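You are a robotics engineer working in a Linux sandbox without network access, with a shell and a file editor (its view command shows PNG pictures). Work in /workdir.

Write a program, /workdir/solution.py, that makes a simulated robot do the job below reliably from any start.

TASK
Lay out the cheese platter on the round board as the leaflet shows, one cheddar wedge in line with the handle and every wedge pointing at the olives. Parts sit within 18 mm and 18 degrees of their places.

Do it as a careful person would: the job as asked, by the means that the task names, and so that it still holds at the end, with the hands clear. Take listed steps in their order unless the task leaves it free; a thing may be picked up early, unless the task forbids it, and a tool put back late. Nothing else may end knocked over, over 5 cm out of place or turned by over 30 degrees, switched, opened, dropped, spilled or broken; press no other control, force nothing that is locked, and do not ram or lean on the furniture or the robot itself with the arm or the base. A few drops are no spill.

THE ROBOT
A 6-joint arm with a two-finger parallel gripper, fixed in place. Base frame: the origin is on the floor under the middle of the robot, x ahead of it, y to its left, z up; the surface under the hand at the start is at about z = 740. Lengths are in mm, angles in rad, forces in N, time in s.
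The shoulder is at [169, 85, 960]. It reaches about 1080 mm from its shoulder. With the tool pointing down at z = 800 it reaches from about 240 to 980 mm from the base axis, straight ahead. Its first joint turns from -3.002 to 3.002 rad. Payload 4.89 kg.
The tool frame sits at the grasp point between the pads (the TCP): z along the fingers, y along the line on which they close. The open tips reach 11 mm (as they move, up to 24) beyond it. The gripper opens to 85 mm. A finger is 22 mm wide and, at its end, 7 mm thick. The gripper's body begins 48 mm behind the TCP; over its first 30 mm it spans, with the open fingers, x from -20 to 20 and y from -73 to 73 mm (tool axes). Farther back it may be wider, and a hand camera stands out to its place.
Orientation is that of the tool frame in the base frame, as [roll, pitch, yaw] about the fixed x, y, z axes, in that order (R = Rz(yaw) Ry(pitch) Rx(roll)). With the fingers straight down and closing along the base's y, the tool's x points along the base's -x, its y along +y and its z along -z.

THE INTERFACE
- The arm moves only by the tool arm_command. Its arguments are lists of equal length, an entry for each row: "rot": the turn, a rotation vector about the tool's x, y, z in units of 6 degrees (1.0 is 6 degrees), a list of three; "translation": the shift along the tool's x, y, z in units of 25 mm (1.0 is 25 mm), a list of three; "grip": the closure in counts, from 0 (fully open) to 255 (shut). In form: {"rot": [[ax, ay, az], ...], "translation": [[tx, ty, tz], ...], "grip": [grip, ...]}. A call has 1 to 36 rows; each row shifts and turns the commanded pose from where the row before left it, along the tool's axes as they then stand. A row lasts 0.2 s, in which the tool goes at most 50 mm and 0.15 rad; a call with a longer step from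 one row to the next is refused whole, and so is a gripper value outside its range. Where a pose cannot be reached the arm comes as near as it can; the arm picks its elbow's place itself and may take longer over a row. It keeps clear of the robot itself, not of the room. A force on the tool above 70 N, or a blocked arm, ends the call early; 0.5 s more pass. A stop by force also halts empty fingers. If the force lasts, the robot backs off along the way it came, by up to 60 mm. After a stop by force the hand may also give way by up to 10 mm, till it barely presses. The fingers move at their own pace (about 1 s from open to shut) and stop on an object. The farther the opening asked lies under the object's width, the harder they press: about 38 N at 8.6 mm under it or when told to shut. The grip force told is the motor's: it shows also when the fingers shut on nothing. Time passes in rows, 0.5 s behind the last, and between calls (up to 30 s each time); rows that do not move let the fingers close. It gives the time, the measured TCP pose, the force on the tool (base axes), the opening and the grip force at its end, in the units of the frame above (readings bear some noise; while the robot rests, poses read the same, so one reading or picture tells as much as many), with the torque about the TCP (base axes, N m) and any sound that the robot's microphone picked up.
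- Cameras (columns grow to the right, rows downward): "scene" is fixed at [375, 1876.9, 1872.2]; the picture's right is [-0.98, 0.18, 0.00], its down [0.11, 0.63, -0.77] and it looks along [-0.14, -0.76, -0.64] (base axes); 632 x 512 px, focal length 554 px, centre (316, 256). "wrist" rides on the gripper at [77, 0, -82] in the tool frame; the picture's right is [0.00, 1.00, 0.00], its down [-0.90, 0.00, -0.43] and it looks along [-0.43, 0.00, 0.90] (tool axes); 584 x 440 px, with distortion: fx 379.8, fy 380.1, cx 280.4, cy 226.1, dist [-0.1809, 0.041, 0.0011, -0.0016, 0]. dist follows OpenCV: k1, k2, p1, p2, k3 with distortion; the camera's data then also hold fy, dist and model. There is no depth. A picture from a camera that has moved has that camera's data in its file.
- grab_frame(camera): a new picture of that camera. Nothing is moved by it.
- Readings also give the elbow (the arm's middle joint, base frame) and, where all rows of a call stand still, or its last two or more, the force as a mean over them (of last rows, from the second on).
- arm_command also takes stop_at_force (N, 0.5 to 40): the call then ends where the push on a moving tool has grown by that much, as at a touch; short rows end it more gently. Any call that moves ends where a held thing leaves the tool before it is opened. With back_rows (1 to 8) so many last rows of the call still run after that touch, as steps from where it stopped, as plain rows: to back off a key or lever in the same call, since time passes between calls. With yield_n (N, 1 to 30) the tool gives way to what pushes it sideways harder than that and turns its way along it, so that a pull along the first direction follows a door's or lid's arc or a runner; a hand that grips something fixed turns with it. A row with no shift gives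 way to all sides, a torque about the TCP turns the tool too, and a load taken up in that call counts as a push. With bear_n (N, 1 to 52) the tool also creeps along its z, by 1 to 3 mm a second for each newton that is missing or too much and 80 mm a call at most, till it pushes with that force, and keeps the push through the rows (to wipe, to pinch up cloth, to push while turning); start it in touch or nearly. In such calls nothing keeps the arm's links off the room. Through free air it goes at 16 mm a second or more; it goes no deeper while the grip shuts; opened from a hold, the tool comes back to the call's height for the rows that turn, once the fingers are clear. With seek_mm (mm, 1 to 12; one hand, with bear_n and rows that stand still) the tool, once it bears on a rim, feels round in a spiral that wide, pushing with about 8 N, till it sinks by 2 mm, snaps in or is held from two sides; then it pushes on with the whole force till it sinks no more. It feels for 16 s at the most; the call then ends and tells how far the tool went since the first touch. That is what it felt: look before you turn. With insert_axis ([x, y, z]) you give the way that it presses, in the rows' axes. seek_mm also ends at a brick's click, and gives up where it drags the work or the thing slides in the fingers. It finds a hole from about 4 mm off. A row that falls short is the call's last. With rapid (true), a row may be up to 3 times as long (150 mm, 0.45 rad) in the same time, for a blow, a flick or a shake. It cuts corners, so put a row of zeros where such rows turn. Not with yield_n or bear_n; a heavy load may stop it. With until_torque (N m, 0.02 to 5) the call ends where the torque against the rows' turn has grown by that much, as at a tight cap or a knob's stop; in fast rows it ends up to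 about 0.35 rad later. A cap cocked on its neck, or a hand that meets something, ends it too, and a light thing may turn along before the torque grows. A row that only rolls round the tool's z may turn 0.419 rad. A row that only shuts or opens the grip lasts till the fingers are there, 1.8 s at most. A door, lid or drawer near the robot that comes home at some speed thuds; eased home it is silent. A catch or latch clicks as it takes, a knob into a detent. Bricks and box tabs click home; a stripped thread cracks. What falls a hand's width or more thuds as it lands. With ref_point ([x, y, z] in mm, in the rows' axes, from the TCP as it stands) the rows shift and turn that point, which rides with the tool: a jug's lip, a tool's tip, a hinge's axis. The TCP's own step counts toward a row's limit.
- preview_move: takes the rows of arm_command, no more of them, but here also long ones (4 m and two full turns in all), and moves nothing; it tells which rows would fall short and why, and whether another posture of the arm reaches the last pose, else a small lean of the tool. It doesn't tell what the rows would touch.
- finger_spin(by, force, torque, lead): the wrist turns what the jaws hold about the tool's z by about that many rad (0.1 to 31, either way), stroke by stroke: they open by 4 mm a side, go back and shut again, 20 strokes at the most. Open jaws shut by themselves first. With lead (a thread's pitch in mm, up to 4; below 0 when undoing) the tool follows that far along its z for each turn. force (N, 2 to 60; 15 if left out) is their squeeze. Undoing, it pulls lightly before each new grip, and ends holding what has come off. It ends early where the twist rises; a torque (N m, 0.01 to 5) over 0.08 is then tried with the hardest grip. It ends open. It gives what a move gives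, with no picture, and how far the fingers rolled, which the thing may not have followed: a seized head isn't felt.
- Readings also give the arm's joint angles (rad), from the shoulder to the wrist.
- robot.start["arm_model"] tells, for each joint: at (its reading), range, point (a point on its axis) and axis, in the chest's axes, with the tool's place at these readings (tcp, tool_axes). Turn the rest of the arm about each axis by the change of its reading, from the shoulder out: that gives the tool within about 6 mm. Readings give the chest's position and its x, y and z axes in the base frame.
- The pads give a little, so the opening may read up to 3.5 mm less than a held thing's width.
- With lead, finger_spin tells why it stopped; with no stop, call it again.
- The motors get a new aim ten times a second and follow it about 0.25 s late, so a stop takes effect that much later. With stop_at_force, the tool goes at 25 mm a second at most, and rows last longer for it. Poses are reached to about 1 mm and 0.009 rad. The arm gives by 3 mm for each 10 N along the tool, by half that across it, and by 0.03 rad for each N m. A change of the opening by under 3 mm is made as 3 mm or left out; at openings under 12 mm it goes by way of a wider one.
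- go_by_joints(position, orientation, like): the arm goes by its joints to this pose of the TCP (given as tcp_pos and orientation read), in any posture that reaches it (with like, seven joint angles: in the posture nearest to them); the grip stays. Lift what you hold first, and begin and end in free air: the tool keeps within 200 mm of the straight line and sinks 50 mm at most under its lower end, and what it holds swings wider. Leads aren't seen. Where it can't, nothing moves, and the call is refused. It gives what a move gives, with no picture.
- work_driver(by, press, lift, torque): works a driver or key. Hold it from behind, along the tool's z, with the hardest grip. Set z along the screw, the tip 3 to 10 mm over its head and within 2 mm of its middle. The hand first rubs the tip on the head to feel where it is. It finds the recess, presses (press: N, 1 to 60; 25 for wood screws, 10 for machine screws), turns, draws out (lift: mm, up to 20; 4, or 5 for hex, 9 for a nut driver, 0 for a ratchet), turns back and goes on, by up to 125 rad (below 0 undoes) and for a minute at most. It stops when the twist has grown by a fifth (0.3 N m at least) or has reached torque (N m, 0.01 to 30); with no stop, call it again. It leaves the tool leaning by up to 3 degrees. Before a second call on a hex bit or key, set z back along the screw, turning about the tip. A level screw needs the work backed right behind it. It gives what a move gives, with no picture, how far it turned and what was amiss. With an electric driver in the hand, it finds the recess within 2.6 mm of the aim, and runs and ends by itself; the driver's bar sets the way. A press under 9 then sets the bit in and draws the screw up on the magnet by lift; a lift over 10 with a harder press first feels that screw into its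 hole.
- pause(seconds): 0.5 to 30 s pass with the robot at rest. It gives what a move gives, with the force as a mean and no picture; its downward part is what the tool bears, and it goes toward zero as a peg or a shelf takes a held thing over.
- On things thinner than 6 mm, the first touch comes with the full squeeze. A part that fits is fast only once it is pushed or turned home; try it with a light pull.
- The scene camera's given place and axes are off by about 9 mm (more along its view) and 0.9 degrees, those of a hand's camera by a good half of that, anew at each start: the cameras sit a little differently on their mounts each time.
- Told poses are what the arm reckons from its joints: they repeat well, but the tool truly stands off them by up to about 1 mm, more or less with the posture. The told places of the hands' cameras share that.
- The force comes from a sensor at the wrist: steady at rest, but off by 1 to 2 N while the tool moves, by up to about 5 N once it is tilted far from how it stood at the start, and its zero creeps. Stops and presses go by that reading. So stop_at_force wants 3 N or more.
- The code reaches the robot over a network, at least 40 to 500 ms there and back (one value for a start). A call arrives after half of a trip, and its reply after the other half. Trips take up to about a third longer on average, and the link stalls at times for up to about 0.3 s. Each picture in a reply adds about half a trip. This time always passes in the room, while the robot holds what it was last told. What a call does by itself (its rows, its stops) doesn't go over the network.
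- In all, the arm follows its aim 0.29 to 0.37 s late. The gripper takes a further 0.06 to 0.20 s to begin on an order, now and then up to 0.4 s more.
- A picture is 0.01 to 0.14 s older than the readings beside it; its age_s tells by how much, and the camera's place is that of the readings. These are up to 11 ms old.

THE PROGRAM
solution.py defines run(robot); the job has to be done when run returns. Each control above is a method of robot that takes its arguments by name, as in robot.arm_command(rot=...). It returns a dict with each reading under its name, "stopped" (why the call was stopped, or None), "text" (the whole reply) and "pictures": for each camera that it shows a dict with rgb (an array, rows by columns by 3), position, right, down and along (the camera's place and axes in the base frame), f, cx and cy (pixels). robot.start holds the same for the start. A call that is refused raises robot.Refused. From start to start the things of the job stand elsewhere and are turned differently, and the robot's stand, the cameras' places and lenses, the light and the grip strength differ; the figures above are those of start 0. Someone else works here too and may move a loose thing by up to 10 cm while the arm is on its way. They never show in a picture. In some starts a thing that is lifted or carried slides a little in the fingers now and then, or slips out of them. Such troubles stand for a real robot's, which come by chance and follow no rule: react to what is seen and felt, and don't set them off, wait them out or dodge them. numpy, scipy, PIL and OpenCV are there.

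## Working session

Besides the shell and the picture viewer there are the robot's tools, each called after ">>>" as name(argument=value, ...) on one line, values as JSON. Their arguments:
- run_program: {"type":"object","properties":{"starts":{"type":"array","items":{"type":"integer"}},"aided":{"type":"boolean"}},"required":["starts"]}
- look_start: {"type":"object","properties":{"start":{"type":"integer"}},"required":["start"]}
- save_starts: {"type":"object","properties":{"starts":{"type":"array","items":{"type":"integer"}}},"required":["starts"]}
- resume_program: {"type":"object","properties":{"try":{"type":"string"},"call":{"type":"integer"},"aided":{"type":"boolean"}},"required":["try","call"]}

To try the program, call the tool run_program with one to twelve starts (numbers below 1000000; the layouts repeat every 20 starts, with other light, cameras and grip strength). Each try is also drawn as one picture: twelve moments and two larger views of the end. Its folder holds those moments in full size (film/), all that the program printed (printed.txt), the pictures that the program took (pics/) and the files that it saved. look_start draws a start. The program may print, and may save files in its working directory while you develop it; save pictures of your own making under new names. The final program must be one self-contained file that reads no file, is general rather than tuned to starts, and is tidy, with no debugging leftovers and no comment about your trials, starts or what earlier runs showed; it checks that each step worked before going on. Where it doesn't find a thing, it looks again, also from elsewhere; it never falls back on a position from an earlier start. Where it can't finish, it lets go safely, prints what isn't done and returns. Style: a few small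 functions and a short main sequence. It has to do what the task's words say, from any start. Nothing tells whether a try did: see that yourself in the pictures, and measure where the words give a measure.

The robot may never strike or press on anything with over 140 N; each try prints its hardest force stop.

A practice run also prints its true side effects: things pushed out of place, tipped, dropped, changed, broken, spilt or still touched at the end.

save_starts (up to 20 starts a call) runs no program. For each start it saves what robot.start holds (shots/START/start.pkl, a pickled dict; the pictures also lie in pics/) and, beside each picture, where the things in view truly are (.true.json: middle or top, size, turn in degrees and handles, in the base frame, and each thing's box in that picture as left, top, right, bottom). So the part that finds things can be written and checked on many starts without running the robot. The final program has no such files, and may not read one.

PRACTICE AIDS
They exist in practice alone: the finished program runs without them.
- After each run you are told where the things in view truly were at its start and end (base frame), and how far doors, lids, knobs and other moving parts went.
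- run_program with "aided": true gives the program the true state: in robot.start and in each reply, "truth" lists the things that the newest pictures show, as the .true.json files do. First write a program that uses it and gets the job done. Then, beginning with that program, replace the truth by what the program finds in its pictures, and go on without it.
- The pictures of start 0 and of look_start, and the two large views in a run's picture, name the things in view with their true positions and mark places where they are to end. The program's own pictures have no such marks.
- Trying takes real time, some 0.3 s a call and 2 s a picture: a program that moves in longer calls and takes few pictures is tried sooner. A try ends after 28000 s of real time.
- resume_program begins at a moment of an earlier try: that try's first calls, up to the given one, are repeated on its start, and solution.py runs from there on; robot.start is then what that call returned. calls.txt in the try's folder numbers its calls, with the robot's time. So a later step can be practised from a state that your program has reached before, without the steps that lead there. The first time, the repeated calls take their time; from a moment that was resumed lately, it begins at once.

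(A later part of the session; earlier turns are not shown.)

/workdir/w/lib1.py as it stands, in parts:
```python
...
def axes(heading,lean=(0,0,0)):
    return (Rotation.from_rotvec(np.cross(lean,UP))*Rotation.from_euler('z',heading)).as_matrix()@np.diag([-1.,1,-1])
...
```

```bash
cd /workdir; ls; ls w runs; cat w/cam.py; cat w/lib1.py
```

```text
pics
runs
shots
solution.py
start0
w
runs:
002_start1
003_start0
004_start0
005_start0
006_start1
006_start14
006_start3
006_start8
007_start14
007_start3
008_start4
009_start4
009_start6
010_start0
011_start4
011_start6
012_start4
012_start6
012_start9
013_start33
013_start4
013_start6
013_start9

w:
S.png
W.png
a.png
b.png
cam.py
lib0.py
lib1.py
mont.py
plane.pkl
import numpy as np, cv2
def K(p): return np.array([[p['f'],0,p['cx']],[0,p.get('fy',p['f']),p['cy']],[0,0,1.]])
def A(p): return np.array([p['right'],p['down'],p['along']],float)
def D(p): return np.array(p.get('dist',np.zeros(5)),float)
def rays(p,uv):
    n=cv2.undistortPointsIter(np.array(uv,float).reshape(-1,1,2),K(p),D(p),None,None,(3,40,1e-9)).reshape(-1,2)
    return np.c_[n,np.ones(len(n))]@A(p)
def proj(p,X):
    X=np.asarray(X,float); c=(X-p['position'])@A(p).T
    x=c[...,0]/c[...,2];y=c[...,1]/c[...,2];k1,k2,p1,p2,k3=D(p);r=x*x+y*y
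    g=1+k1*r+k2*r*r+k3*r**3
    return np.stack([p['f']*(x*g+2*p1*x*y+p2*(r+2*x*x))+p['cx'],p.get('fy',p['f'])*(y*g+p1*(r+2*y*y)+2*p2*x*y)+p['cy']],-1)
def tri(ps,uvs):
    M=0;b=0
    for p,uv in zip(ps,uvs):
        d=rays(p,[uv])[0];d/=np.linalg.norm(d);Q=np.eye(3)-np.outer(d,d);M=M+Q;b=b+Q@p['position']
    return np.linalg.solve(M,b)
def warp(p,o,u,v,w,h,s,interp=cv2.INTER_CUBIC):
    g=np.mgrid[0:int(h*s),0:int(w*s)]/s
    X=o+g[1][...,None]*u+g[0][...,None]*v
    uv=proj(p,X).astype(np.float32)
    return cv2.remap(p['rgb'],uv[...,0],uv[...,1],interp)
import numpy as np, pickle, cv2
from scipy.spatial.transform import Rotation
UP=np.array([0,0,1.]); CAMERA=np.array([77.,0,-82]); CAMERA_TILT=np.radians(25.5)
def wrap(a,period=2*np.pi): return (a+period/2)%period-period/2
def unit(a): return np.array([np.cos(a),np.sin(a),0.])
def axes(heading,lean=(0,0,0)):
    return (Rotation.from_rotvec(np.cross(lean,UP))*Rotation.from_euler('z',heading)).as_matrix()@np.diag([-1.,1,-1])
def arm_plane(p,R):
    w=p-242*R[:,2]-[60,0,960]; r=max(np.hypot(*w[:2]),135)
    return np.arctan2(w[1],w[0])-np.arcsin(134/r),w
def stretch(p,R):
    b,w=arm_plane(p,R); n=unit(b+np.pi/2); a=np.cross(R[:,2],n); a/=np.linalg.norm(a)
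    q=w-100*a
    return np.hypot(q@unit(b),q[2])
class Arm:
    def __init__(s,robot): s.robot=robot; s.g=0; s.take(robot.start)
    def take(s,r):
        s.last=r; s.p=np.array(r['tcp_pos'],float); s.R=Rotation.from_euler('xyz',r['orientation']).as_matrix()
        z=s.R[:,2]; s.lean=np.array([z[0],z[1],0])/np.sinc(np.arccos(min(1,-z[2]))/np.pi)
        x=Rotation.from_rotvec(np.cross(s.lean,UP)).inv().apply(-s.R[:,0]); s.heading=np.arctan2(x[1],x[0])
    def go(s,p,heading,lean=np.zeros(3),step=40,**k):
        b0,b1=arm_plane(s.p,s.R)[0],arm_plane(p,axes(heading,lean))[0]
        turn=b1+wrap(heading-b1)-b0-wrap(s.heading-b0)
        n=int(max(np.linalg.norm(p-s.p)/step,(abs(turn)+np.linalg.norm(lean-s.lean))/0.13))+1
        Rs=[axes(s.heading+turn*t,s.lean+(lean-s.lean)*t) for t in np.linspace(0,1,n+1)]
        rot=[(Rotation.from_matrix(a.T@b).as_rotvec()/np.radians(6)).tolist() for a,b in zip(Rs,Rs[1:])]
        tr=[(a.T@(p-s.p)/n/25).tolist() for a in Rs[:-1]]
        for i in range(0,n,36):
            s.take(s.robot.arm_command(rot=rot[i:i+36],translation=tr[i:i+36],grip=[s.g]*len(rot[i:i+36]),**k))
        e=np.linalg.norm(s.p-p); ea=np.degrees(Rotation.from_matrix(s.R.T@Rs[-1]).magnitude())
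        if e>3 or ea>1.5 or s.last['stopped']: print('SHORT',p.round(),round(e,1),round(ea,1),round(stretch(p,Rs[-1])),s.last['stopped'],s.last['text'][-300:])
    def view(s,point,dist,heading):
        for tilt in np.radians([0,10,20,30,40,50]):
            lean=unit(heading)*(tilt-CAMERA_TILT); R=axes(heading,lean)
            p=point-dist*(unit(heading)*np.sin(tilt)-UP*np.cos(tilt))-R@CAMERA
            if stretch(p,R)<800: break
        s.go(p,heading,lean)
        return s.robot.grab_frame(camera='wrist')
```

```bash
cd /workdir; cat runs/007_start14/solution.py | sed -n '1,400p'
```

```text
import numpy as np, pickle, cv2
from scipy.spatial.transform import Rotation
UP=np.array([0,0,1.]); CAMERA=np.array([77.,0,-82]); CAMERA_TILT=np.radians(25.5)
def wrap(a,period=2*np.pi): return (a+period/2)%period-period/2
def unit(a): return np.array([np.cos(a),np.sin(a),0.])
def axes(heading,lean=(0,0,0)):
    return (Rotation.from_rotvec(np.cross(lean,UP))*Rotation.from_euler('z',heading)).as_matrix()@np.diag([-1.,1,-1])
def arm_plane(p,R):
    w=p-242*R[:,2]-[60,0,960]; r=max(np.hypot(*w[:2]),135)
    return np.arctan2(w[1],w[0])-np.arcsin(134/r),w
def stretch(p,R):
    b,w=arm_plane(p,R); n=unit(b+np.pi/2); a=np.cross(R[:,2],n); a/=np.linalg.norm(a)
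    q=w-100*a
    return np.hypot(q@unit(b),q[2])
class Arm:
    def __init__(s,robot): s.robot=robot; s.g=0; s.take(robot.start)
    def take(s,r):
        s.last=r; s.p=np.array(r['tcp_pos'],float); s.R=Rotation.from_euler('xyz',r['orientation']).as_matrix()
        z=s.R[:,2]; s.lean=np.array([z[0],z[1],0])/np.sinc(np.arccos(min(1,-z[2]))/np.pi)
        x=Rotation.from_rotvec(np.cross(s.lean,UP)).inv().apply(-s.R[:,0]); s.heading=np.arctan2(x[1],x[0])
    def go(s,p,heading,lean=np.zeros(3),step=40,**k):
        b0,b1=arm_plane(s.p,s.R)[0],arm_plane(p,axes(heading,lean))[0]
        turn=b1+wrap(heading-b1)-b0-wrap(s.heading-b0)
        n=int(max(np.linalg.norm(p-s.p)/step,(abs(turn)+np.linalg.norm(lean-s.lean))/0.13))+1
        Rs=[axes(s.heading+turn*t,s.lean+(lean-s.lean)*t) for t in np.linspace(0,1,n+1)]
        rot=[(Rotation.from_matrix(a.T@b).as_rotvec()/np.radians(6)).tolist() for a,b in zip(Rs,Rs[1:])]
        tr=[(a.T@(p-s.p)/n/25).tolist() for a in Rs[:-1]]
        for i in range(0,n,36):
            s.take(s.robot.arm_command(rot=rot[i:i+36],translation=tr[i:i+36],grip=[s.g]*len(rot[i:i+36]),**k))
        e=np.linalg.norm(s.p-p); ea=np.degrees(Rotation.from_matrix(s.R.T@Rs[-1]).magnitude())
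        if e>3 or ea>1.5 or s.last['stopped']: print('SHORT',p.round(),round(e,1),round(ea,1),round(stretch(p,Rs[-1])),s.last['stopped'],s.last['text'][-300:])
    def view(s,point,dist,heading):
        for tilt in np.radians([0,10,20,30,40,50]):
            lean=unit(heading)*(tilt-CAMERA_TILT); R=axes(heading,lean)
            p=point-dist*(unit(heading)*np.sin(tilt)-UP*np.cos(tilt))-R@CAMERA
            if stretch(p,R)<800: break
        s.go(p,heading,lean)
        return s.robot.grab_frame(camera='wrist')
W=dict(cheddar=26,brie=28,bar=21.6,ham=21,rose=33.9,honey=45.6,almond=45.6,cranberry=45.6,olive=54.6)
SL=[('olive',0,0)]+[('brie',77,a) for a in(300,180,60)]+[('cheddar',77,a) for a in(240,120,0)]+[('honey',124,30),('almond',124,150),('cranberry',124,270)]+[('rose',124,a) for a in(90,210,330)]+[('ham',140,a) for a in(60,180,300)]+[('bar',140,a) for a in(240,120,0)]
def tip(w): return 24-13.3*((w-12)/73)**2
def counts(w): return int(np.clip(round((85-w)*3),0,255))
def run(robot):
    a=Arm(robot); out=[]; T=robot.start['truth']
    b=T[0]; h=np.radians(b['yaw']+90); d=unit(h); l=unit(h+np.pi/2); c=np.array(b['centre'])-28.5*d; c[2]=756
    P=[]
    for i,t in enumerate(T[1:],1):
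        k=[k for k in('cheddar','brie','bar','ham','rose','honey','almond','olive') if k in t['name']][0]
        P.append(dict(k=k,i=i,p=np.array(t['centre']),a=np.radians(t['yaw']+(0 if k in('cheddar','brie') else 90))))
    for k,sg in(('bar',-1),('ham',1),('rose',1)):
        u,v=[p for p in P if p['k']==k]
        if k=='bar': u,v=u,v
        P.append(dict(k=k,i=None,p=2*v['p']-u['p'],a=v['a']))
    al=[p for p in P if p['k']=='almond'][0]
    P.append(dict(k='cranberry',i=None,p=al['p']+11*unit(al['a'])-74*unit(al['a']+np.pi/2),a=al['a']))
    def keep(tag,r):
        for p in P:
            if p['i']:
                t=r['truth'][p['i']]; n=np.array(t['centre'])
                if np.linalg.norm(n-p['p'])>5 and not p.get('busy'): print('MOVED',p['k'],p['p'],n,t['yaw'],t['tilt'],tag,a.last['clock'])
                p['p']=n; p['a']=np.radians(t['yaw']+(0 if p['k'] in('cheddar','brie') else 90))
        out.append(dict(tag=tag,pic=r['pictures']['wrist'],p=a.p,R=a.R,truth=r['truth'],w=a.last['gripper_width'],j=a.last['joint angles'],parts=[dict(p) for p in P])); return r['truth']
    def shot(tag): return keep(tag,robot.grab_frame(camera='wrist'))
    def grip(w):
        a.g=counts(w); a.take(robot.arm_command(rot=[[0,0,0]],translation=[[0,0,0]],grip=[a.g])); return a.last['gripper_width'],a.last['grip_force']
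    for bearing in(-0.25,):
        a.go(np.array([60,0,1200.])+450*unit(bearing),bearing); shot('search')
    def survey():
        for dh,dist in((0,440),(1.5,380),(-1.5,380)):
            keep('board',a.view(c+50*unit(h+dh),dist,h+dh))
    survey()
    a.go(c+UP*160+d*90,h); shot('board')
    for side in(1,-1):
        q=c+l*side*330+d*20; bearing=np.arctan2(q[1],q[0]-60)
        keep('tray',a.view(q+40*unit(bearing),380,bearing))
    for k,r,ang in SL:
        part=min([p for p in P if p['k']==k and not p.get('done')],key=lambda p:np.hypot(p['p'][0]-60,p['p'][1])); part['done']=1
        s=h+np.radians(ang); goal=c+r*unit(s); ga=s if k in('cheddar','brie') else s+np.pi/2
        w=W[k]; period=2*np.pi if k in('cheddar','brie') else np.pi
        def plan():
            best=None
            for flip in(0,np.pi):
              for flip2 in ((0,) if period>4 else (0,np.pi)):
                for dl in np.radians([0,8,-8,16,-16,24,-24,32,-32]):
                    for th in np.radians([0,10,15,20,25,30,35,40]):
                        hd=part['a']+flip+dl; lean=th*unit(part['a']+dl); 
                        if th>0.2 and not flip: continue
                        R=axes(hd,lean); z=tip(w)*np.cos(th)+11*np.sin(th)+3
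                        p=part['p']*[1,1,0]+UP*(744+11); off=-R[:,2]*(z-11)/np.cos(th); p=p+off
                        turn=ga+flip2-(part['a']+dl-np.clip(dl,-.28,.28)); Q=Rotation.from_euler('z',turn).as_matrix()
                        q=goal+UP*11+Q@off
                        psi=max(abs(wrap(hd-arm_plane(p,R)[0])),abs(wrap(hd+turn-arm_plane(q,Q@R)[0])))
                        if max(stretch(p,R),stretch(p+UP*60,R))>808 or psi>2.95: continue
                        cost=abs(dl)*2+th+0.1*psi
                        if best is None or cost<best[0]: best=(cost,p,hd,lean,q,hd+turn,Q@lean,np.degrees([dl,th,psi]).round())
            return best
        _,p,hd,lean,q,hq,lq,info=plan(); a.g=counts(w+22)
        a.go(p+UP*65,hd,lean); shot('hover '+k)
        _,p,hd,lean,q,hq,lq,info=plan()
        a.go(p+UP*35,hd,lean); a.go(p,hd,lean,step=5,stop_at_force=4); part['busy']=1; j=a.last['joint angles']
        ask=w+1.5; log=[]
        while ask>w-12:
            log.append(grip(ask)); ask-=3.1
            if log[-1][1]>2.5: break
        a.go(p+UP*55,hd,lean,step=12); a.go(q+UP*43,hq,lq,step=25); f=a.last['grip_force']; 
        if k in('cheddar','brie'): shot('held '+k)
        a.go(q-UP*2,hq,lq,step=4,stop_at_force=4); grip(w+12); a.go(q+UP*60,hq,lq,step=20)
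        if not part['i']: part['p']=goal+UP*10; part['a']=ga
        t=shot('placed '+k); part['busy']=0
        print(k,info,round(j[6],2),log,f,'err',(part['p']-goal).round(1),np.degrees(wrap(part['a']-ga,period)).round())
    survey()
    pickle.dump(out,open('out.pkl','wb'))
```

```bash
cd /workdir; cat w/mont.py; ls runs/007_start14 runs/007_start14/pics | head -30; python3 -c "
import pickle
o=pickle.load(open('runs/007_start14/out.pkl','rb'))
for i,e in enumerate(o): print(i,e['tag'],e['p'].round(),end='; ')
print(o[0]['truth'][:3])
"
```

```text
import cv2,numpy as np,pickle
W=[];S=[]
for i in range(20):
    s=pickle.load(open(f'shots/{i}/start.pkl','rb'))
    w=s['pictures']['wrist']['rgb'][:,:,::-1].copy(); c=s['pictures']['scene']['rgb'][:,:,::-1].copy()
    cv2.putText(w,str(i),(5,30),0,1,(0,255,0),2);cv2.putText(c,str(i),(5,30),0,1,(0,255,0),2)
    W.append(cv2.resize(w,(400,300),interpolation=cv2.INTER_AREA));S.append(cv2.resize(c,(400,324),interpolation=cv2.INTER_AREA))
    print(i,s['tcp_pos'],s['orientation'],s['pictures']['scene']['position'],s['pictures']['scene']['f'],w.shape,s['pictures']['wrist']['f'],s['pictures']['wrist']['dist'])
for n,L in(('W',W),('S',S)):
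    cv2.imwrite(f'w/{n}.png',np.vstack([np.hstack(L[r*5:r*5+5]) for r in range(4)]))
runs/007_start14:
calls.txt
film
film.png
out.pkl
pics
printed.txt
solution.py

runs/007_start14/pics:
000_scene.json
000_scene.png
000_wrist.json
000_wrist.png
002_wrist.json
002_wrist.png
005_wrist.json
005_wrist.png
007_wrist.json
007_wrist.png
011_wrist.json
011_wrist.png
013_wrist.json
013_wrist.png
016_wrist.json
016_wrist.png
019_wrist.json
019_wrist.png
021_wrist.json
021_wrist.png
0 search [ 496. -111. 1200.]; 1 board [ 545.  350. 1087.]; 2 board [ 466.  433. 1029.]; 3 board [ 466.  267. 1028.]; 4 board [551. 349. 916.]; 5 tray [ 470.  663. 1025.]; 6 tray [ 555.   23. 1030.]; 7 hover olive [561.   9. 832.]; 8 placed olive [460. 350. 838.]; 9 hover brie [454. 599. 834.]; 10 held brie [501. 284. 825.]; 11 placed brie [498. 283. 842.]; 12 hover brie [452. 671. 834.]; 13 held brie [383. 350. 825.]; 14 placed brie [384. 350. 842.]; 15 hover brie [450. 745. 835.]; 16 held brie [500. 417. 826.]; 17 placed brie [498. 416. 843.]; 18 hover cheddar [551. 601. 836.]; 19 held cheddar [420. 284. 827.]; 20 placed cheddar [422. 284. 842.]; 21 hover cheddar [551. 674. 836.]; 22 held cheddar [422. 418. 827.]; 23 placed cheddar [422. 416. 842.]; 24 hover cheddar [547. 748. 837.]; 25 held cheddar [536. 350. 826.]; 26 placed cheddar [538. 350. 842.]; 27 hover honey [505.  86. 834.]; 28 placed honey [568. 412. 841.]; 29 hover almond [487.  14. 834.]; 30 placed almond [353. 412. 840.]; 31 hover cranberry [491. -61. 833.]; 32 placed cranberry [460. 226. 841.]; 33 hover rose [411. -55. 834.]; 34 placed rose [461. 473. 842.]; 35 hover rose [414.  21. 834.]; 36 placed rose [353. 288. 842.]; 37 hover rose [424.  94. 835.]; 38 placed rose [568. 288. 842.]; 39 hover ham [339. -46. 837.]; 40 placed ham [530.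 472. 843.]; 41 hover ham [345.  27. 835.]; 42 placed ham [320. 350. 842.]; 43 hover ham [351. 100. 837.]; 44 placed ham [530. 229. 843.]; 45 hover bar [360. 594. 835.]; 46 placed bar [390. 229. 843.]; 47 hover bar [362. 669. 838.]; 48 placed bar [390. 470. 842.]; 49 hover bar [355. 743. 836.]; 50 placed bar [600. 350. 842.]; 51 board [ 547.  350. 1090.]; 52 board [ 466.  434. 1028.]; 53 board [ 466.  266. 1029.]; [{'name': 'round board', 'centre': [489.0, 350.0, 748.0], 'size': [330.0, 387.0, 16.0], 'yaw': -90.0, 'tilt': 0, 'foot_top_z': [740.0, 756.0]}, {'name': 'small olive bowl', 'centre': [561.0, 8.0, 761.0], 'size': [55.0, 55.0, 34.0], 'yaw': -95.0, 'tilt': 0, 'foot_top_z': [744.0, 778.0]}, {'name': 'thick cheddar wedge', 'centre': [549.0, 748.0, 754.0], 'size': [62.0, 36.0, 20.0], 'yaw': 2.0, 'tilt': 0, 'foot_top_z': [744.0, 764.0]}]
```

View /workdir/start0/pics/000_scene.png

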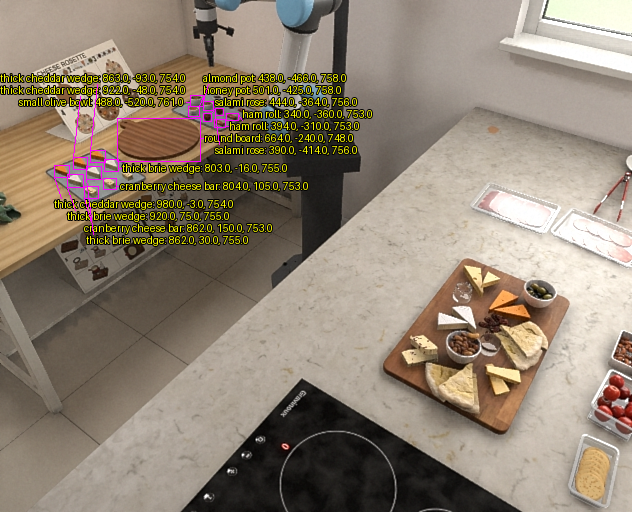

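```bash
cd /workdir; cat > w/m2.py <<'E'
import pickle,cv2,numpy as np,sys
o=pickle.load(open(sys.argv[1],'rb'))
idx=[int(a) for a in sys.argv[2:]]
ims=[]
for i in idx:
    e=o[i]; im=e['pic']['rgb'][:,:,::-1].copy(); cv2.putText(im,f"{i} {e['tag']}",(5,20),0,.6,(0,255,0),2); ims.append(im)
while len(ims)%3: ims.append(ims[0]*0)
cv2.imwrite('w/a.png',np.vstack([np.hstack(ims[r:r+3]) for r in range(0,len(ims),3)]))
E
python3 w/m2.py runs/007_start14/out.pkl 0 1 2 4 5 6 9 43 51
```

```text
(no output)
```

View /workdir/w/a.png

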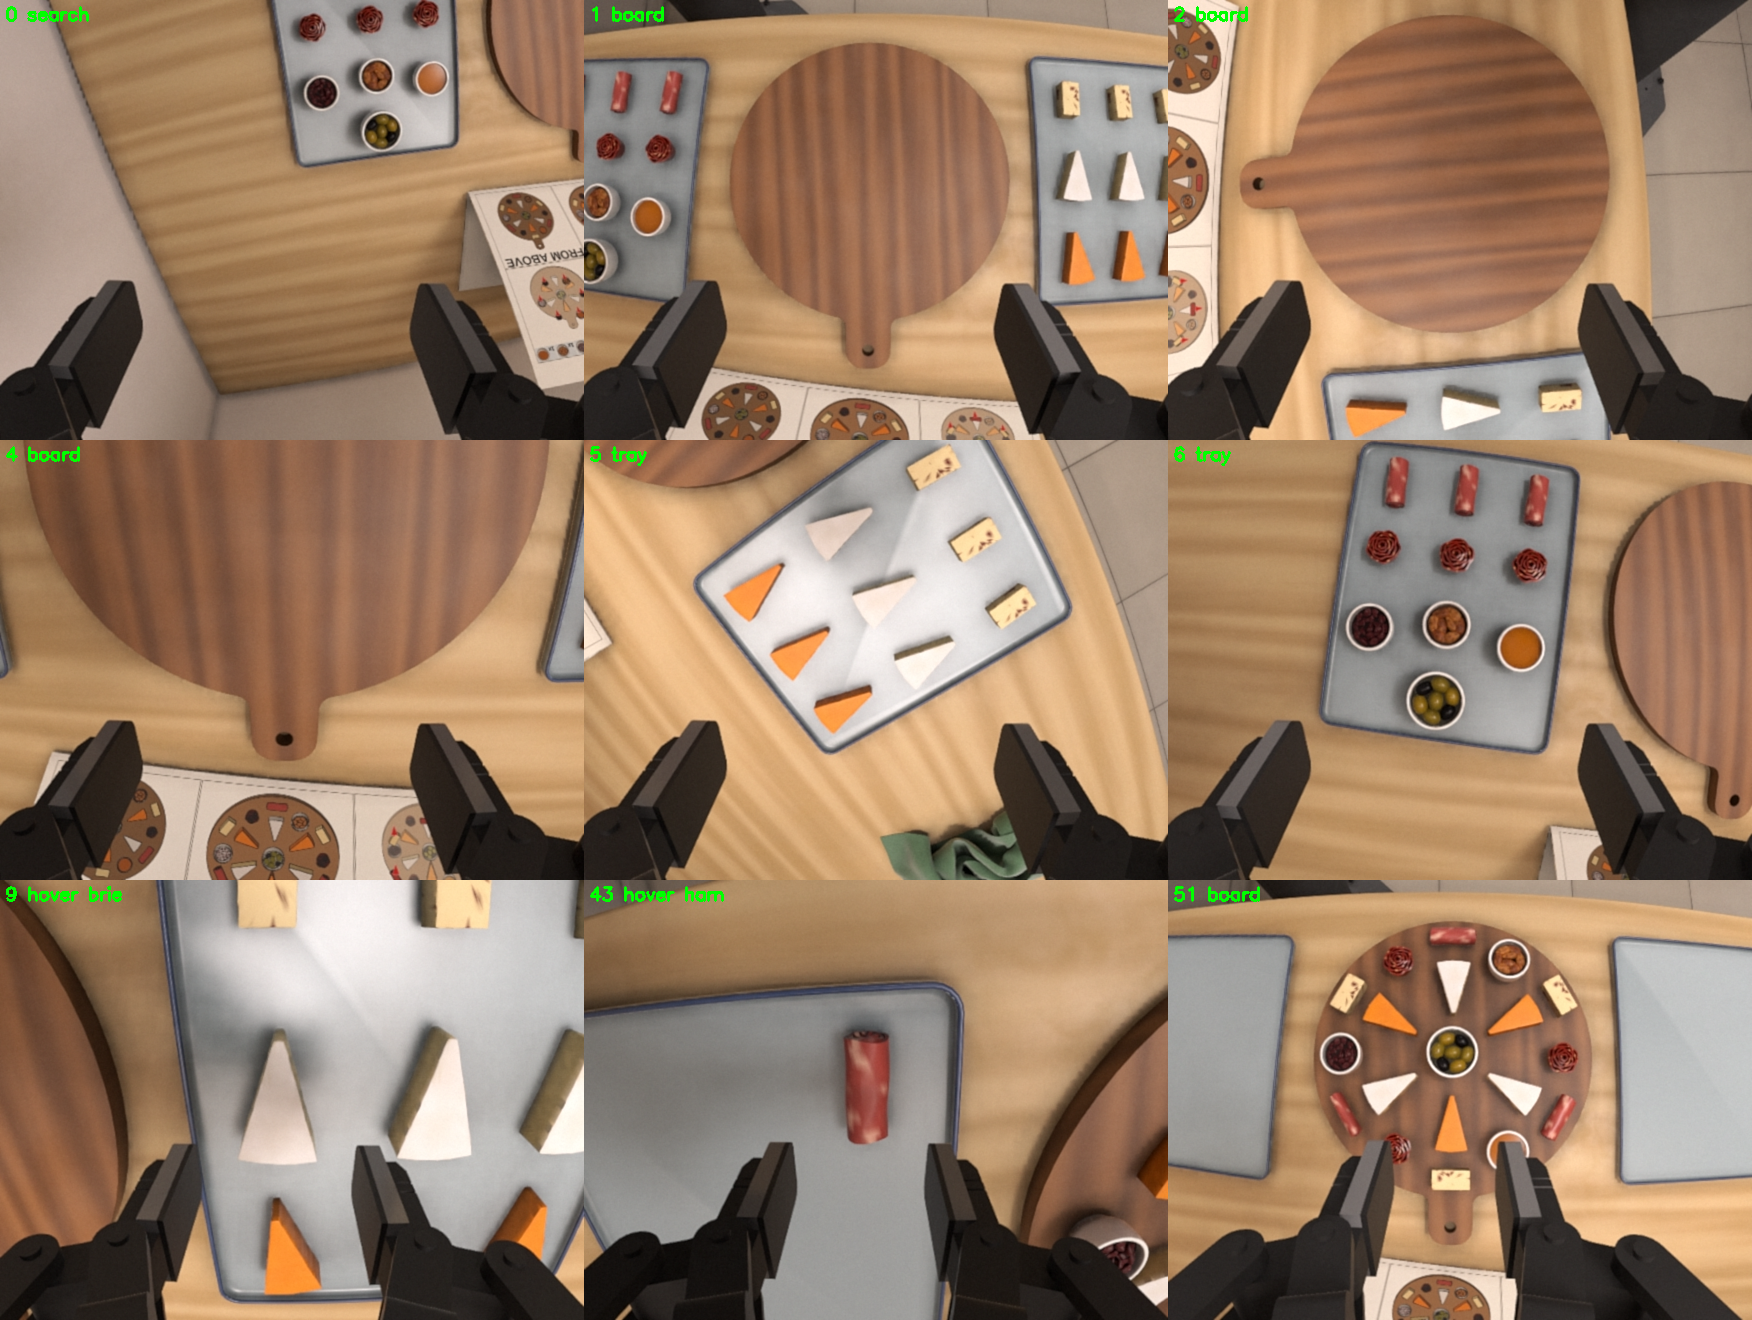

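```bash
cd /workdir; python3 - <<'E'
import json,pickle,numpy as np,glob
for i in range(20):
    s=pickle.load(open(f'shots/{i}/start.pkl','rb'))
    f=glob.glob(f'shots/{i}/**/*scene*.true.json',recursive=True)[0]
    t=json.load(open(f)); t=t if isinstance(t,list) else t.get('things',t)
    b=t[0]
    ch=[np.hypot(x['centre'][0]-60,x['centre'][1]) for x in t if 'cheddar' in x['name']]
    br=[np.hypot(x['centre'][0]-60,x['centre'][1]) for x in t if 'brie' in x['name']]
    print(i,b['centre'],b['yaw'],b['foot_top_z'],np.round(s['chest position']),np.round(s['tcp_pos']),round(max(ch)),round(max(br)))
E
```

```text
0 [664.0, -240.0, 748.0] -135.0 [740.0, 756.0] [  0.  -0. 960.] [ 400. -218. 1062.] 920 863
1 [700.0, -134.0, 748.0] -135.0 [740.0, 756.0] [  0.  -0. 960.] [ 631. -139. 1081.] 959 909
2 [700.0, -205.0, 748.0] -135.0 [740.0, 756.0] [ -0.   0. 960.] [ 556.  223. 1011.] 967 911
3 [770.0, -205.0, 748.0] -135.0 [740.0, 756.0] [  0.  -0. 960.] [ 439. -171. 1022.] 1027 961
4 [629.0, -205.0, 748.0] -135.0 [740.0, 756.0] [  0.   0. 960.] [491. 313. 983.] 889 822
5 [664.0, -240.0, 748.0] -135.0 [740.0, 756.0] [  0.  -0. 960.] [ 604.   52. 1000.] 931 876
6 [569.0, -193.0, 748.0] -135.0 [740.0, 756.0] [  0.   0. 960.] [ 374. -520. 1013.] 823 761
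7 [664.0, -169.0, 748.0] -135.0 [740.0, 756.0] [  0.  -0. 960.] [ 515.  -20. 1002.] 936 883
8 [489.0, 250.0, 748.0] -90.0 [740.0, 756.0] [ -0.  -0. 960.] [ 550.  106. 1023.] 808 758
9 [629.0, -134.0, 748.0] -135.0 [740.0, 756.0] [  0.  -0. 960.] [ 446.  279. 1011.] 904 836
10 [700.0, -205.0, 748.0] -135.0 [740.0, 756.0] [  0.  -0. 960.] [ 397. -325. 1011.] 964 894
11 [629.0, -276.0, 748.0] -135.0 [740.0, 756.0] [ -0.   0. 960.] [ 526. -237. 1086.] 899 823
12 [700.0, -134.0, 748.0] -135.0 [740.0, 756.0] [ -0.  -0. 960.] [ 559.   46. 1058.] 986 922
13 [594.0, -169.0, 748.0] -135.0 [740.0, 756.0] [ -0.  -0. 960.] [ 563. -238. 1053.] 860 798
14 [489.0, 350.0, 748.0] -90.0 [740.0, 756.0] [ -0.   0. 960.] [557.  11. 980.] 894 841
15 [664.0, -169.0, 748.0] -135.0 [740.0, 756.0] [ -0.  -0. 960.] [516. 218. 987.] 928 872
16 [594.0, -240.0, 748.0] -135.0 [740.0, 756.0] [  0.   0. 960.] [ 554. -311. 1052.] 843 774
17 [629.0, -205.0, 748.0] -135.0 [740.0, 756.0] [ -0.   0. 960.] [ 548. -232. 1004.] 888 817
18 [700.0, -134.0, 748.0] -135.0 [740.0, 756.0] [  0.   0. 960.] [ 533. -305.  982.] 957 903
19 [594.0, -169.0, 748.0] -135.0 [740.0, 756.0] [ -0.  -0. 960.] [ 477.  -63. 1052.] 879 804
```

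```bash
cd /workdir; cat > w/v_base.py <<'E'
import cv2
import numpy as np
from scipy.optimize import least_squares
from scipy.spatial.transform import Rotation

TABLE_Z, TRAY_Z, BOARD_Z = 740.0, 744.0, 756.0
BOARD_RADIUS = 165.0
UP = np.array([0.0, 0.0, 1.0])

def wrap(angle, period=2 * np.pi):
    return (angle + period / 2) % period - period / 2

def unit(angle):
    return np.stack([np.cos(angle), np.sin(angle)], -1)

def turned(points, angle):
    return points @ np.array([unit(angle), unit(angle + np.pi / 2)])

def at_height(points, z):
    return np.concatenate([points, np.broadcast_to(z, np.shape(points)[:-1])[..., None]], -1)

def outline(corners, count):
    """Evenly spaced points and outward normals of a counter-clockwise polygon."""
    ring = np.vstack([corners, corners[:1]]).astype(float)
    sides = np.diff(ring, axis=0)
    lengths = np.hypot(*sides.T)
    ends = np.cumsum(lengths)
    along = (np.arange(count) + 0.5) * ends[-1] / count
    i = np.searchsorted(ends, along)
    directions = sides[i] / lengths[i, None]
    return ring[i + 1] - directions * (ends[i] - along)[:, None], turned(directions, -np.pi / 2)

class Picture:
    def __init__(self, shot):
        self.shot = shot
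        self.axes = np.array([shot['right'], shot['down'], shot['along']], float)
        self.place = np.array(shot['position'], float)
        r, g, b = cv2.split(np.log(cv2.GaussianBlur(shot['rgb'].astype(np.float32), (0, 0), 0.7) + 6))
        self.colour = cv2.merge([(r + g + b) / 3, r - g, g - b])

    def project(self, points, mount):
        s = self.shot
        local = ((points - self.place) @ self.axes.T - mount[:3]) @ Rotation.from_rotvec(mount[3:]).as_matrix()
        x, y = np.moveaxis(local[..., :2] / np.maximum(local[..., 2:], 1), -1, 0).clip(-1.3, 1.3)
        k1, k2, p1, p2, k3 = s['dist']
        rr = x * x + y * y
        gain = 1 + rr * (k1 + rr * (k2 + rr * k3))
        u = s['f'] * (x * gain + 2 * p1 * x * y + p2 * (rr + 2 * x * x)) + s['cx']
        v = s['fy'] * (y * gain + 2 * p2 * x * y + p1 * (rr + 2 * y * y)) + s['cy']
        return np.stack([u, v], -1)

    def sample(self, points, mount):
        uv = self.project(points, mount).astype(np.float32)
        return cv2.remap(self.colour, uv, None, cv2.INTER_LINEAR, borderValue=(np.nan,) * 3)
E
cat > w/data.py <<'E'
import pickle,json,glob,numpy as np,cv2
def pk(path): return [e for e in pickle.load(open(path,'rb')) if e['pic'] is not None]
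def folder(d):
    out=[]
    for f in sorted(glob.glob(d+'/pics/*_wrist.json')):
        j=json.load(open(f)); j['rgb']=cv2.imread(f[:-5]+'.png')[:,:,::-1].copy(); j['name']=f; out.append(j)
    return out
def tboard(t):
    b=t[0]; h=np.radians(b['yaw']+90); return np.r_[np.array(b['centre'][:2])-28.5*np.array([np.cos(h),np.sin(h)]),h]
E
cat > w/t1.py <<'E'
import sys; sys.path.insert(0,'w')
from v_base import *; from data import *
o=pk('runs/007_start14/out.pkl'); b=tboard(o[0]['truth'])
ims=[]
for i in (1,4,2):
    p=Picture(o[i]['pic']); t=np.arange(-50,50,0.2)
    g=np.stack(np.meshgrid(t+190,t),-1); P=at_height(turned(g,b[2])+b[:2],756.)
    uv=p.project(P,np.zeros(6)).astype(np.float32)
    im=cv2.remap(o[i]['pic']['rgb'],uv,None,cv2.INTER_CUBIC)[:,:,::-1].copy()
    im[::50,:,1]=200; im[:,::50,1]=200
    ims.append(im)
cv2.imwrite('w/a.png',np.hstack(ims))
print(json.load(open('runs/007_start3/pics/002_wrist.json')))
E
python3 w/t1.py
```

```text
{'position': [422.5, -90.1, 1280.8], 'right': [0.248, 0.9687, -0.0079], 'down': [0.8735, -0.22, 0.4344], 'along': [0.4191, -0.1146, -0.9006], 'f': 379.8, 'cx': 280.4, 'cy': 226.1, 'fy': 380.1, 'dist': [-0.1809, 0.041, 0.0011, -0.0016, 0], 'model': 'radial', 'age_s': 0.035}
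```

View /workdir/w/a.png

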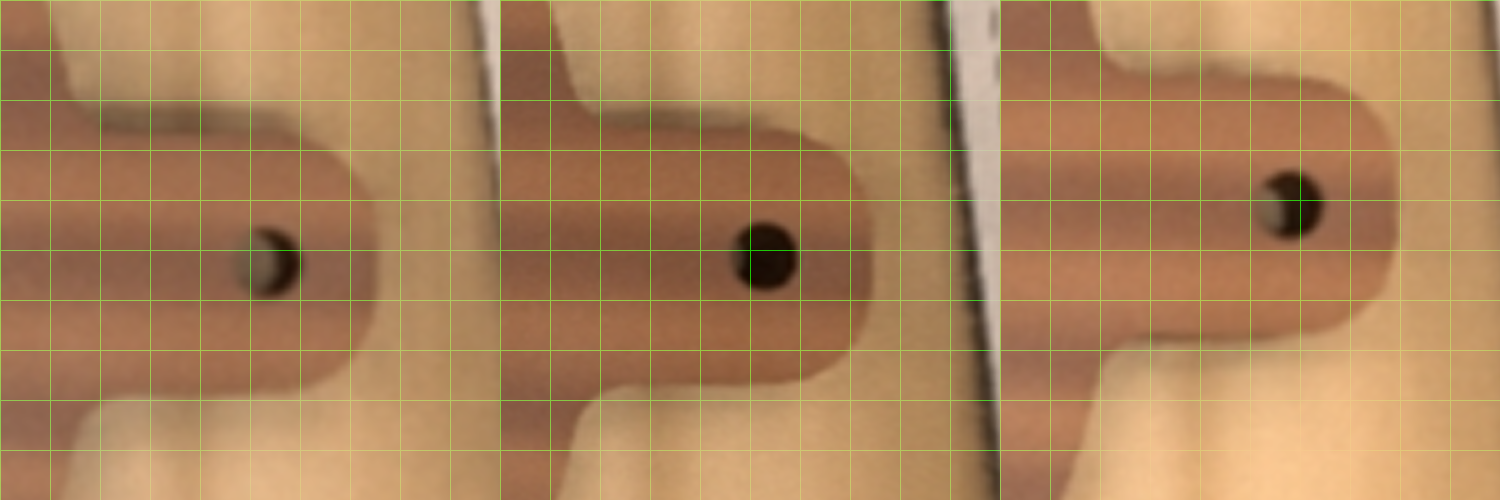

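```bash
cd /workdir; cat > w/v_board.py <<'E'
from v_base import *
RIM = unit(np.radians(np.arange(15, 346, 3.0)))
HANDLE = np.array([(x, side * 26, 0, side) for x in range(174, 204, 3) for side in (-1, 1)]
                  + [(222, y, 1, 0) for y in range(-6, 7, 3)], float)
BOARD_EDGE = np.vstack([np.hstack([BOARD_RADIUS * RIM, RIM]), HANDLE])

def grid(centre, radius, step):
    ticks = step * np.arange(-(radius // step), radius // step + 1)
    return np.dstack(np.meshgrid(ticks, ticks)) + centre

def redness(picture, points, mount):
    return picture.sample(points, mount) @ np.float32([0, 1, -0.3])

def board_edge(pose, picture):
    """The board's outline as the picture shows it: its foot where the side faces the camera."""
    points, normals = turned(BOARD_EDGE[:, :2], pose[2]) + pose[:2], turned(BOARD_EDGE[:, 2:], pose[2])
    facing = ((picture.place[:2] - points) * normals).sum(1) > 0
    return at_height(points, np.where(facing, TABLE_Z, BOARD_Z)), at_height(normals, 0.0)

def spot_board(picture, mount):
    """Rough pose (x, y, handle direction) of the board, and the shares of rim and handle seen."""
    step = 3.0
    along = picture.axes[2]
    cells = grid(picture.place[:2] + along[:2] * (BOARD_Z - picture.place[2]) / along[2], 600, step)
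    red = cv2.GaussianBlur(redness(picture, at_height(cells, BOARD_Z - 4), mount), (5, 5), 1.2)
    slope = np.nan_to_num(np.dstack(np.gradient(red)[::-1]))
    slope /= -np.hypot(np.linalg.norm(slope, axis=2, keepdims=True), 0.01)
    ring = grid(0, BOARD_RADIUS + 2 * step, step)
    radius = np.maximum(np.linalg.norm(ring, axis=2), 1)
    weight = np.maximum(1 - abs(radius - BOARD_RADIUS) / step, 0)
    rim = sum(cv2.filter2D(slope[..., i], -1, ring[..., i] / radius * weight / weight.sum()) for i in (0, 1))
    centre = cells.reshape(-1, 2)[rim.argmax()]

    def handle(angle):
        column, row = np.rint((turned(HANDLE[:, :2], angle) + centre - cells[0, 0]) / step).astype(int).clip(0, len(red) - 1).T
        return (slope[row, column] * turned(HANDLE[:, 2:], angle)).sum(1).mean()
    angle = max(np.radians(np.arange(-180, 180)), key=handle)
    return np.append(centre, angle), rim.max(), handle(angle)

def trace_board(picture, pose, mount, reach):
    """Indices and pixels of the outline's points that show as a step from board to table."""
    points, normals = board_edge(pose, picture)
    offsets = np.arange(-reach - 2, reach + 2.1, 0.25)
    red = redness(picture, points[:, None] + offsets[:, None] * normals[:, None], mount)
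    fall = np.nan_to_num(cv2.blur(red[:, :-12] - red[:, 12:], (5, 1)))
    best = fall.argmax(1)
    seen = np.flatnonzero((fall.max(1) > 0.06) & (best > 0) & (best < fall.shape[1] - 1))
    return seen, picture.project(points[seen] + offsets[best[seen] + 6, None] * normals[seen], mount)

def fit_board(pictures, pose, mount, calibrate):
    """Refines the board's pose, and if asked the camera's mount. Gives also the share of edge that fits."""
    def unpack(x):
        return x[:3], x[3:] if calibrate else mount

    def misfit(x):
        pose, mount = unpack(x)
        errors = []
        for picture, (seen, pixels) in zip(pictures, traces):
            points, normals = (a[seen] for a in board_edge(pose, picture))
            model = picture.project(points, mount)
            along = picture.project(points + np.cross(UP, normals), mount) - model
            errors.append(np.cross(along, pixels - model) / np.linalg.norm(along, axis=1))
        return np.concatenate(errors + [mount / [20, 20, 20, 0.03, 0.03, 0.03]])
    x = np.append(pose, mount) if calibrate else pose
    for reach in (16, 8, 3):
        traces = [trace_board(picture, *unpack(x), reach) for picture in pictures]
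        fit = least_squares(misfit, x, loss='cauchy', f_scale=reach / 5, x_scale='jac')
        x = fit.x
    return *unpack(x), (abs(fit.fun[:-6]) < 1.5).sum() / len(BOARD_EDGE) / len(pictures), fit
E
cat > w/t2.py <<'E'
import sys,time,warnings; sys.path.insert(0,'w'); warnings.simplefilter('ignore')
from v_board import *; from data import *
np.set_printoptions(precision=2,suppress=True,linewidth=160)
M={}
for n in('006_start1','006_start3','006_start8','006_start14','007_start14'):
    o=pk(f'runs/{n}/out.pkl'); b=tboard(o[0]['truth']); Z=np.zeros(6)
    for e in o[:8]:
        pose,r,h=spot_board(Picture(e['pic']),Z); print('  ',e['tag'],pose-b,round(r,2),round(h,2))
    P=[Picture(e['pic']) for e in o[:8] if e['tag']=='board']
    t=time.time(); pose,m,q,fit=fit_board(P,spot_board(P[0],Z)[0],Z,True)
    cov=np.linalg.inv(fit.jac.T@fit.jac)
    print(n,(pose-b)*[1,1,57.3],m*[1,1,1,57.3,57.3,57.3],q,np.median(abs(fit.fun)),time.time()-t,np.sqrt(np.diag(cov))*[1,1,57,1,1,1,57,57,57]*.4); M[n]=(pose,m)
pickle.dump(M,open('w/mounts.pkl','wb'))
E
python3 w/t2.py
```

```text
   search [10.46  3.8   0.  ] 0.84 0.91
   search [ 6.05  8.77 -2.11] 0.6 0.34
   board [ 5.9  -0.94  0.  ] 0.85 0.89
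   board [3.59 7.55 0.  ] 0.88 0.95
   board [-0.74 -3.38  0.  ] 0.86 0.93
   board [ 7.94 -5.05  0.  ] 0.5 0.97
   tray [394.42 479.27   1.03] 0.2 0.48
   tray [ 4.45 -0.03 -0.02] 0.46 0.55
006_start1 [ 0.6   2.15 -0.11] [ 1.5  -4.1   5.64  0.42 -0.48  0.13] 0.9154411764705882 0.18529476245791818 0.2683842182159424 [0.05 0.04 0.12 1.01 0.34 0.1  0.04 0.1  0.12]
   search [-0.16 -7.8  -0.02] 0.86 0.88
   search [-0.38 -6.85  1.26] 0.44 0.25
   board [-1.03 -4.8  -0.02] 0.88 0.96
   board [ 7.42 -4.21 -0.02] 0.88 0.95
   board [-2.76  4.01 -0.02] 0.88 0.96
   board [ 2.81 -5.43 -0.02] 0.52 0.97
   tray [346.73 331.17   1.36] 0.2 0.65
   tray [-1.08 -8.36  0.  ] 0.46 0.79
006_start3 [1.74 0.56 0.09] [ 2.54 -1.46  4.53 -0.01  0.52 -0.51] 0.9117647058823529 0.19385273591483254 0.25806117057800293 [0.05 0.05 0.13 1.1  0.35 0.1  0.04 0.11 0.13]
   search [-5.86 -7.49  0.  ] 0.33 0.95
   search [ 3.4 -4.2  0. ] 0.8 0.96
   board [-2.66 -3.49  0.02] 0.91 0.94
   board [ 5.81 -1.47  0.02] 0.9 0.96
   board [-3.58  4.34  0.  ] 0.91 0.96
   board [ 1.47 -3.48  0.  ] 0.55 0.97
   tray [3.21 1.61 1.12] 0.24 0.35
   tray [-1.82 -6.49 -1.87] 0.36 0.45
006_start8 [ 0.36  1.57 -0.19] [ 3.08  2.69 -0.95  0.13  0.12  0.72] 0.8198529411764706 0.3501258546832796 0.2466437816619873 [0.07 0.06 0.13 1.03 0.52 0.17 0.06 0.11 0.12]
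   search [-8.34  4.13 -0.03] 0.24 0.43
   search [-10.39   2.89  -0.02] 0.89 0.96
   board [-9.57  4.81 -0.02] 0.9 0.95
   board [ -5.46 -10.41   0.  ] 0.9 0.96
   board [ 6.43 11.44 -0.02] 0.9 0.96
   board [-5.62  3.94  0.  ] 0.53 0.97
   tray [-53.03 592.42  -0.23] 0.24 0.44
   tray [-5.97 -0.28 -0.03] 0.46 0.71
006_start14 [ 1.62 -0.22  0.3 ] [ 4.83  5.95  1.37 -0.37 -1.04 -0.72] 0.9099264705882353 0.19786426745720667 0.255875825881958 [0.05 0.05 0.11 0.9  0.38 0.13 0.05 0.09 0.11]
   search [-9.38  1.24  0.  ] 0.24 0.42
   board [-8.4   4.79 -0.02] 0.9 0.96
   board [ -3.18 -10.31   0.  ] 0.9 0.97
   board [4.48 8.29 0.  ] 0.89 0.95
   board [-1.74  1.52  0.  ] 0.46 0.97
   tray [-73.8  593.64  -2.22] 0.22 0.47
   tray [-5.4  -2.13 -0.02] 0.46 0.68
   hover olive [ 273.24 -325.32   -2.88] 0.13 0.34
007_start14 [ 1.58 -0.18  0.18] [ 3.44  5.    1.31 -0.47 -0.9  -0.56] 0.8933823529411765 0.20513967384466542 0.28644227981567383 [0.04 0.04 0.12 0.66 0.18 0.08 0.02 0.07 0.11]
```

```bash
cd /workdir; cat > w/t3.py <<'E'
import sys,time,warnings; sys.path.insert(0,'w'); warnings.simplefilter('ignore')
from v_board import *; from data import *
pose,m=pickle.load(open('w/mounts.pkl','rb'))['007_start14']
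o=pk('runs/007_start14/out.pkl')
H=dict(olive=34,brie=22,cheddar=20,honey=28,almond=28,cranberry=28,rose=14,ham=9,bar=19)
ims=[]
for i in (7,12,18,21,27,29,33,39,45,9):
    e=o[i]; k=e['tag'].split()[1]
    q=min([p for p in e['parts'] if p['k']==k],key=lambda p:np.linalg.norm(p['p']-e['p']))
    p=Picture(e['pic']); g=grid(0,40,0.2)
    uv=p.project(at_height(turned(g,q['a'])+q['p'][:2],744.+H[k]),m).astype(np.float32)
    im=cv2.remap(e['pic']['rgb'],uv,None,cv2.INTER_CUBIC)[:,:,::-1].copy()
    c=im.shape[0]//2
    for t in range(-150,151,50):
        im[c+t,::3]=(0,255,0); im[::3,c+t]=(0,255,0)
    ims.append(im)
cv2.imwrite('w/a.png',np.vstack([np.hstack(ims[:5]),np.hstack(ims[5:])]))
E
python3 w/t3.py
```

```text
(no output)
```

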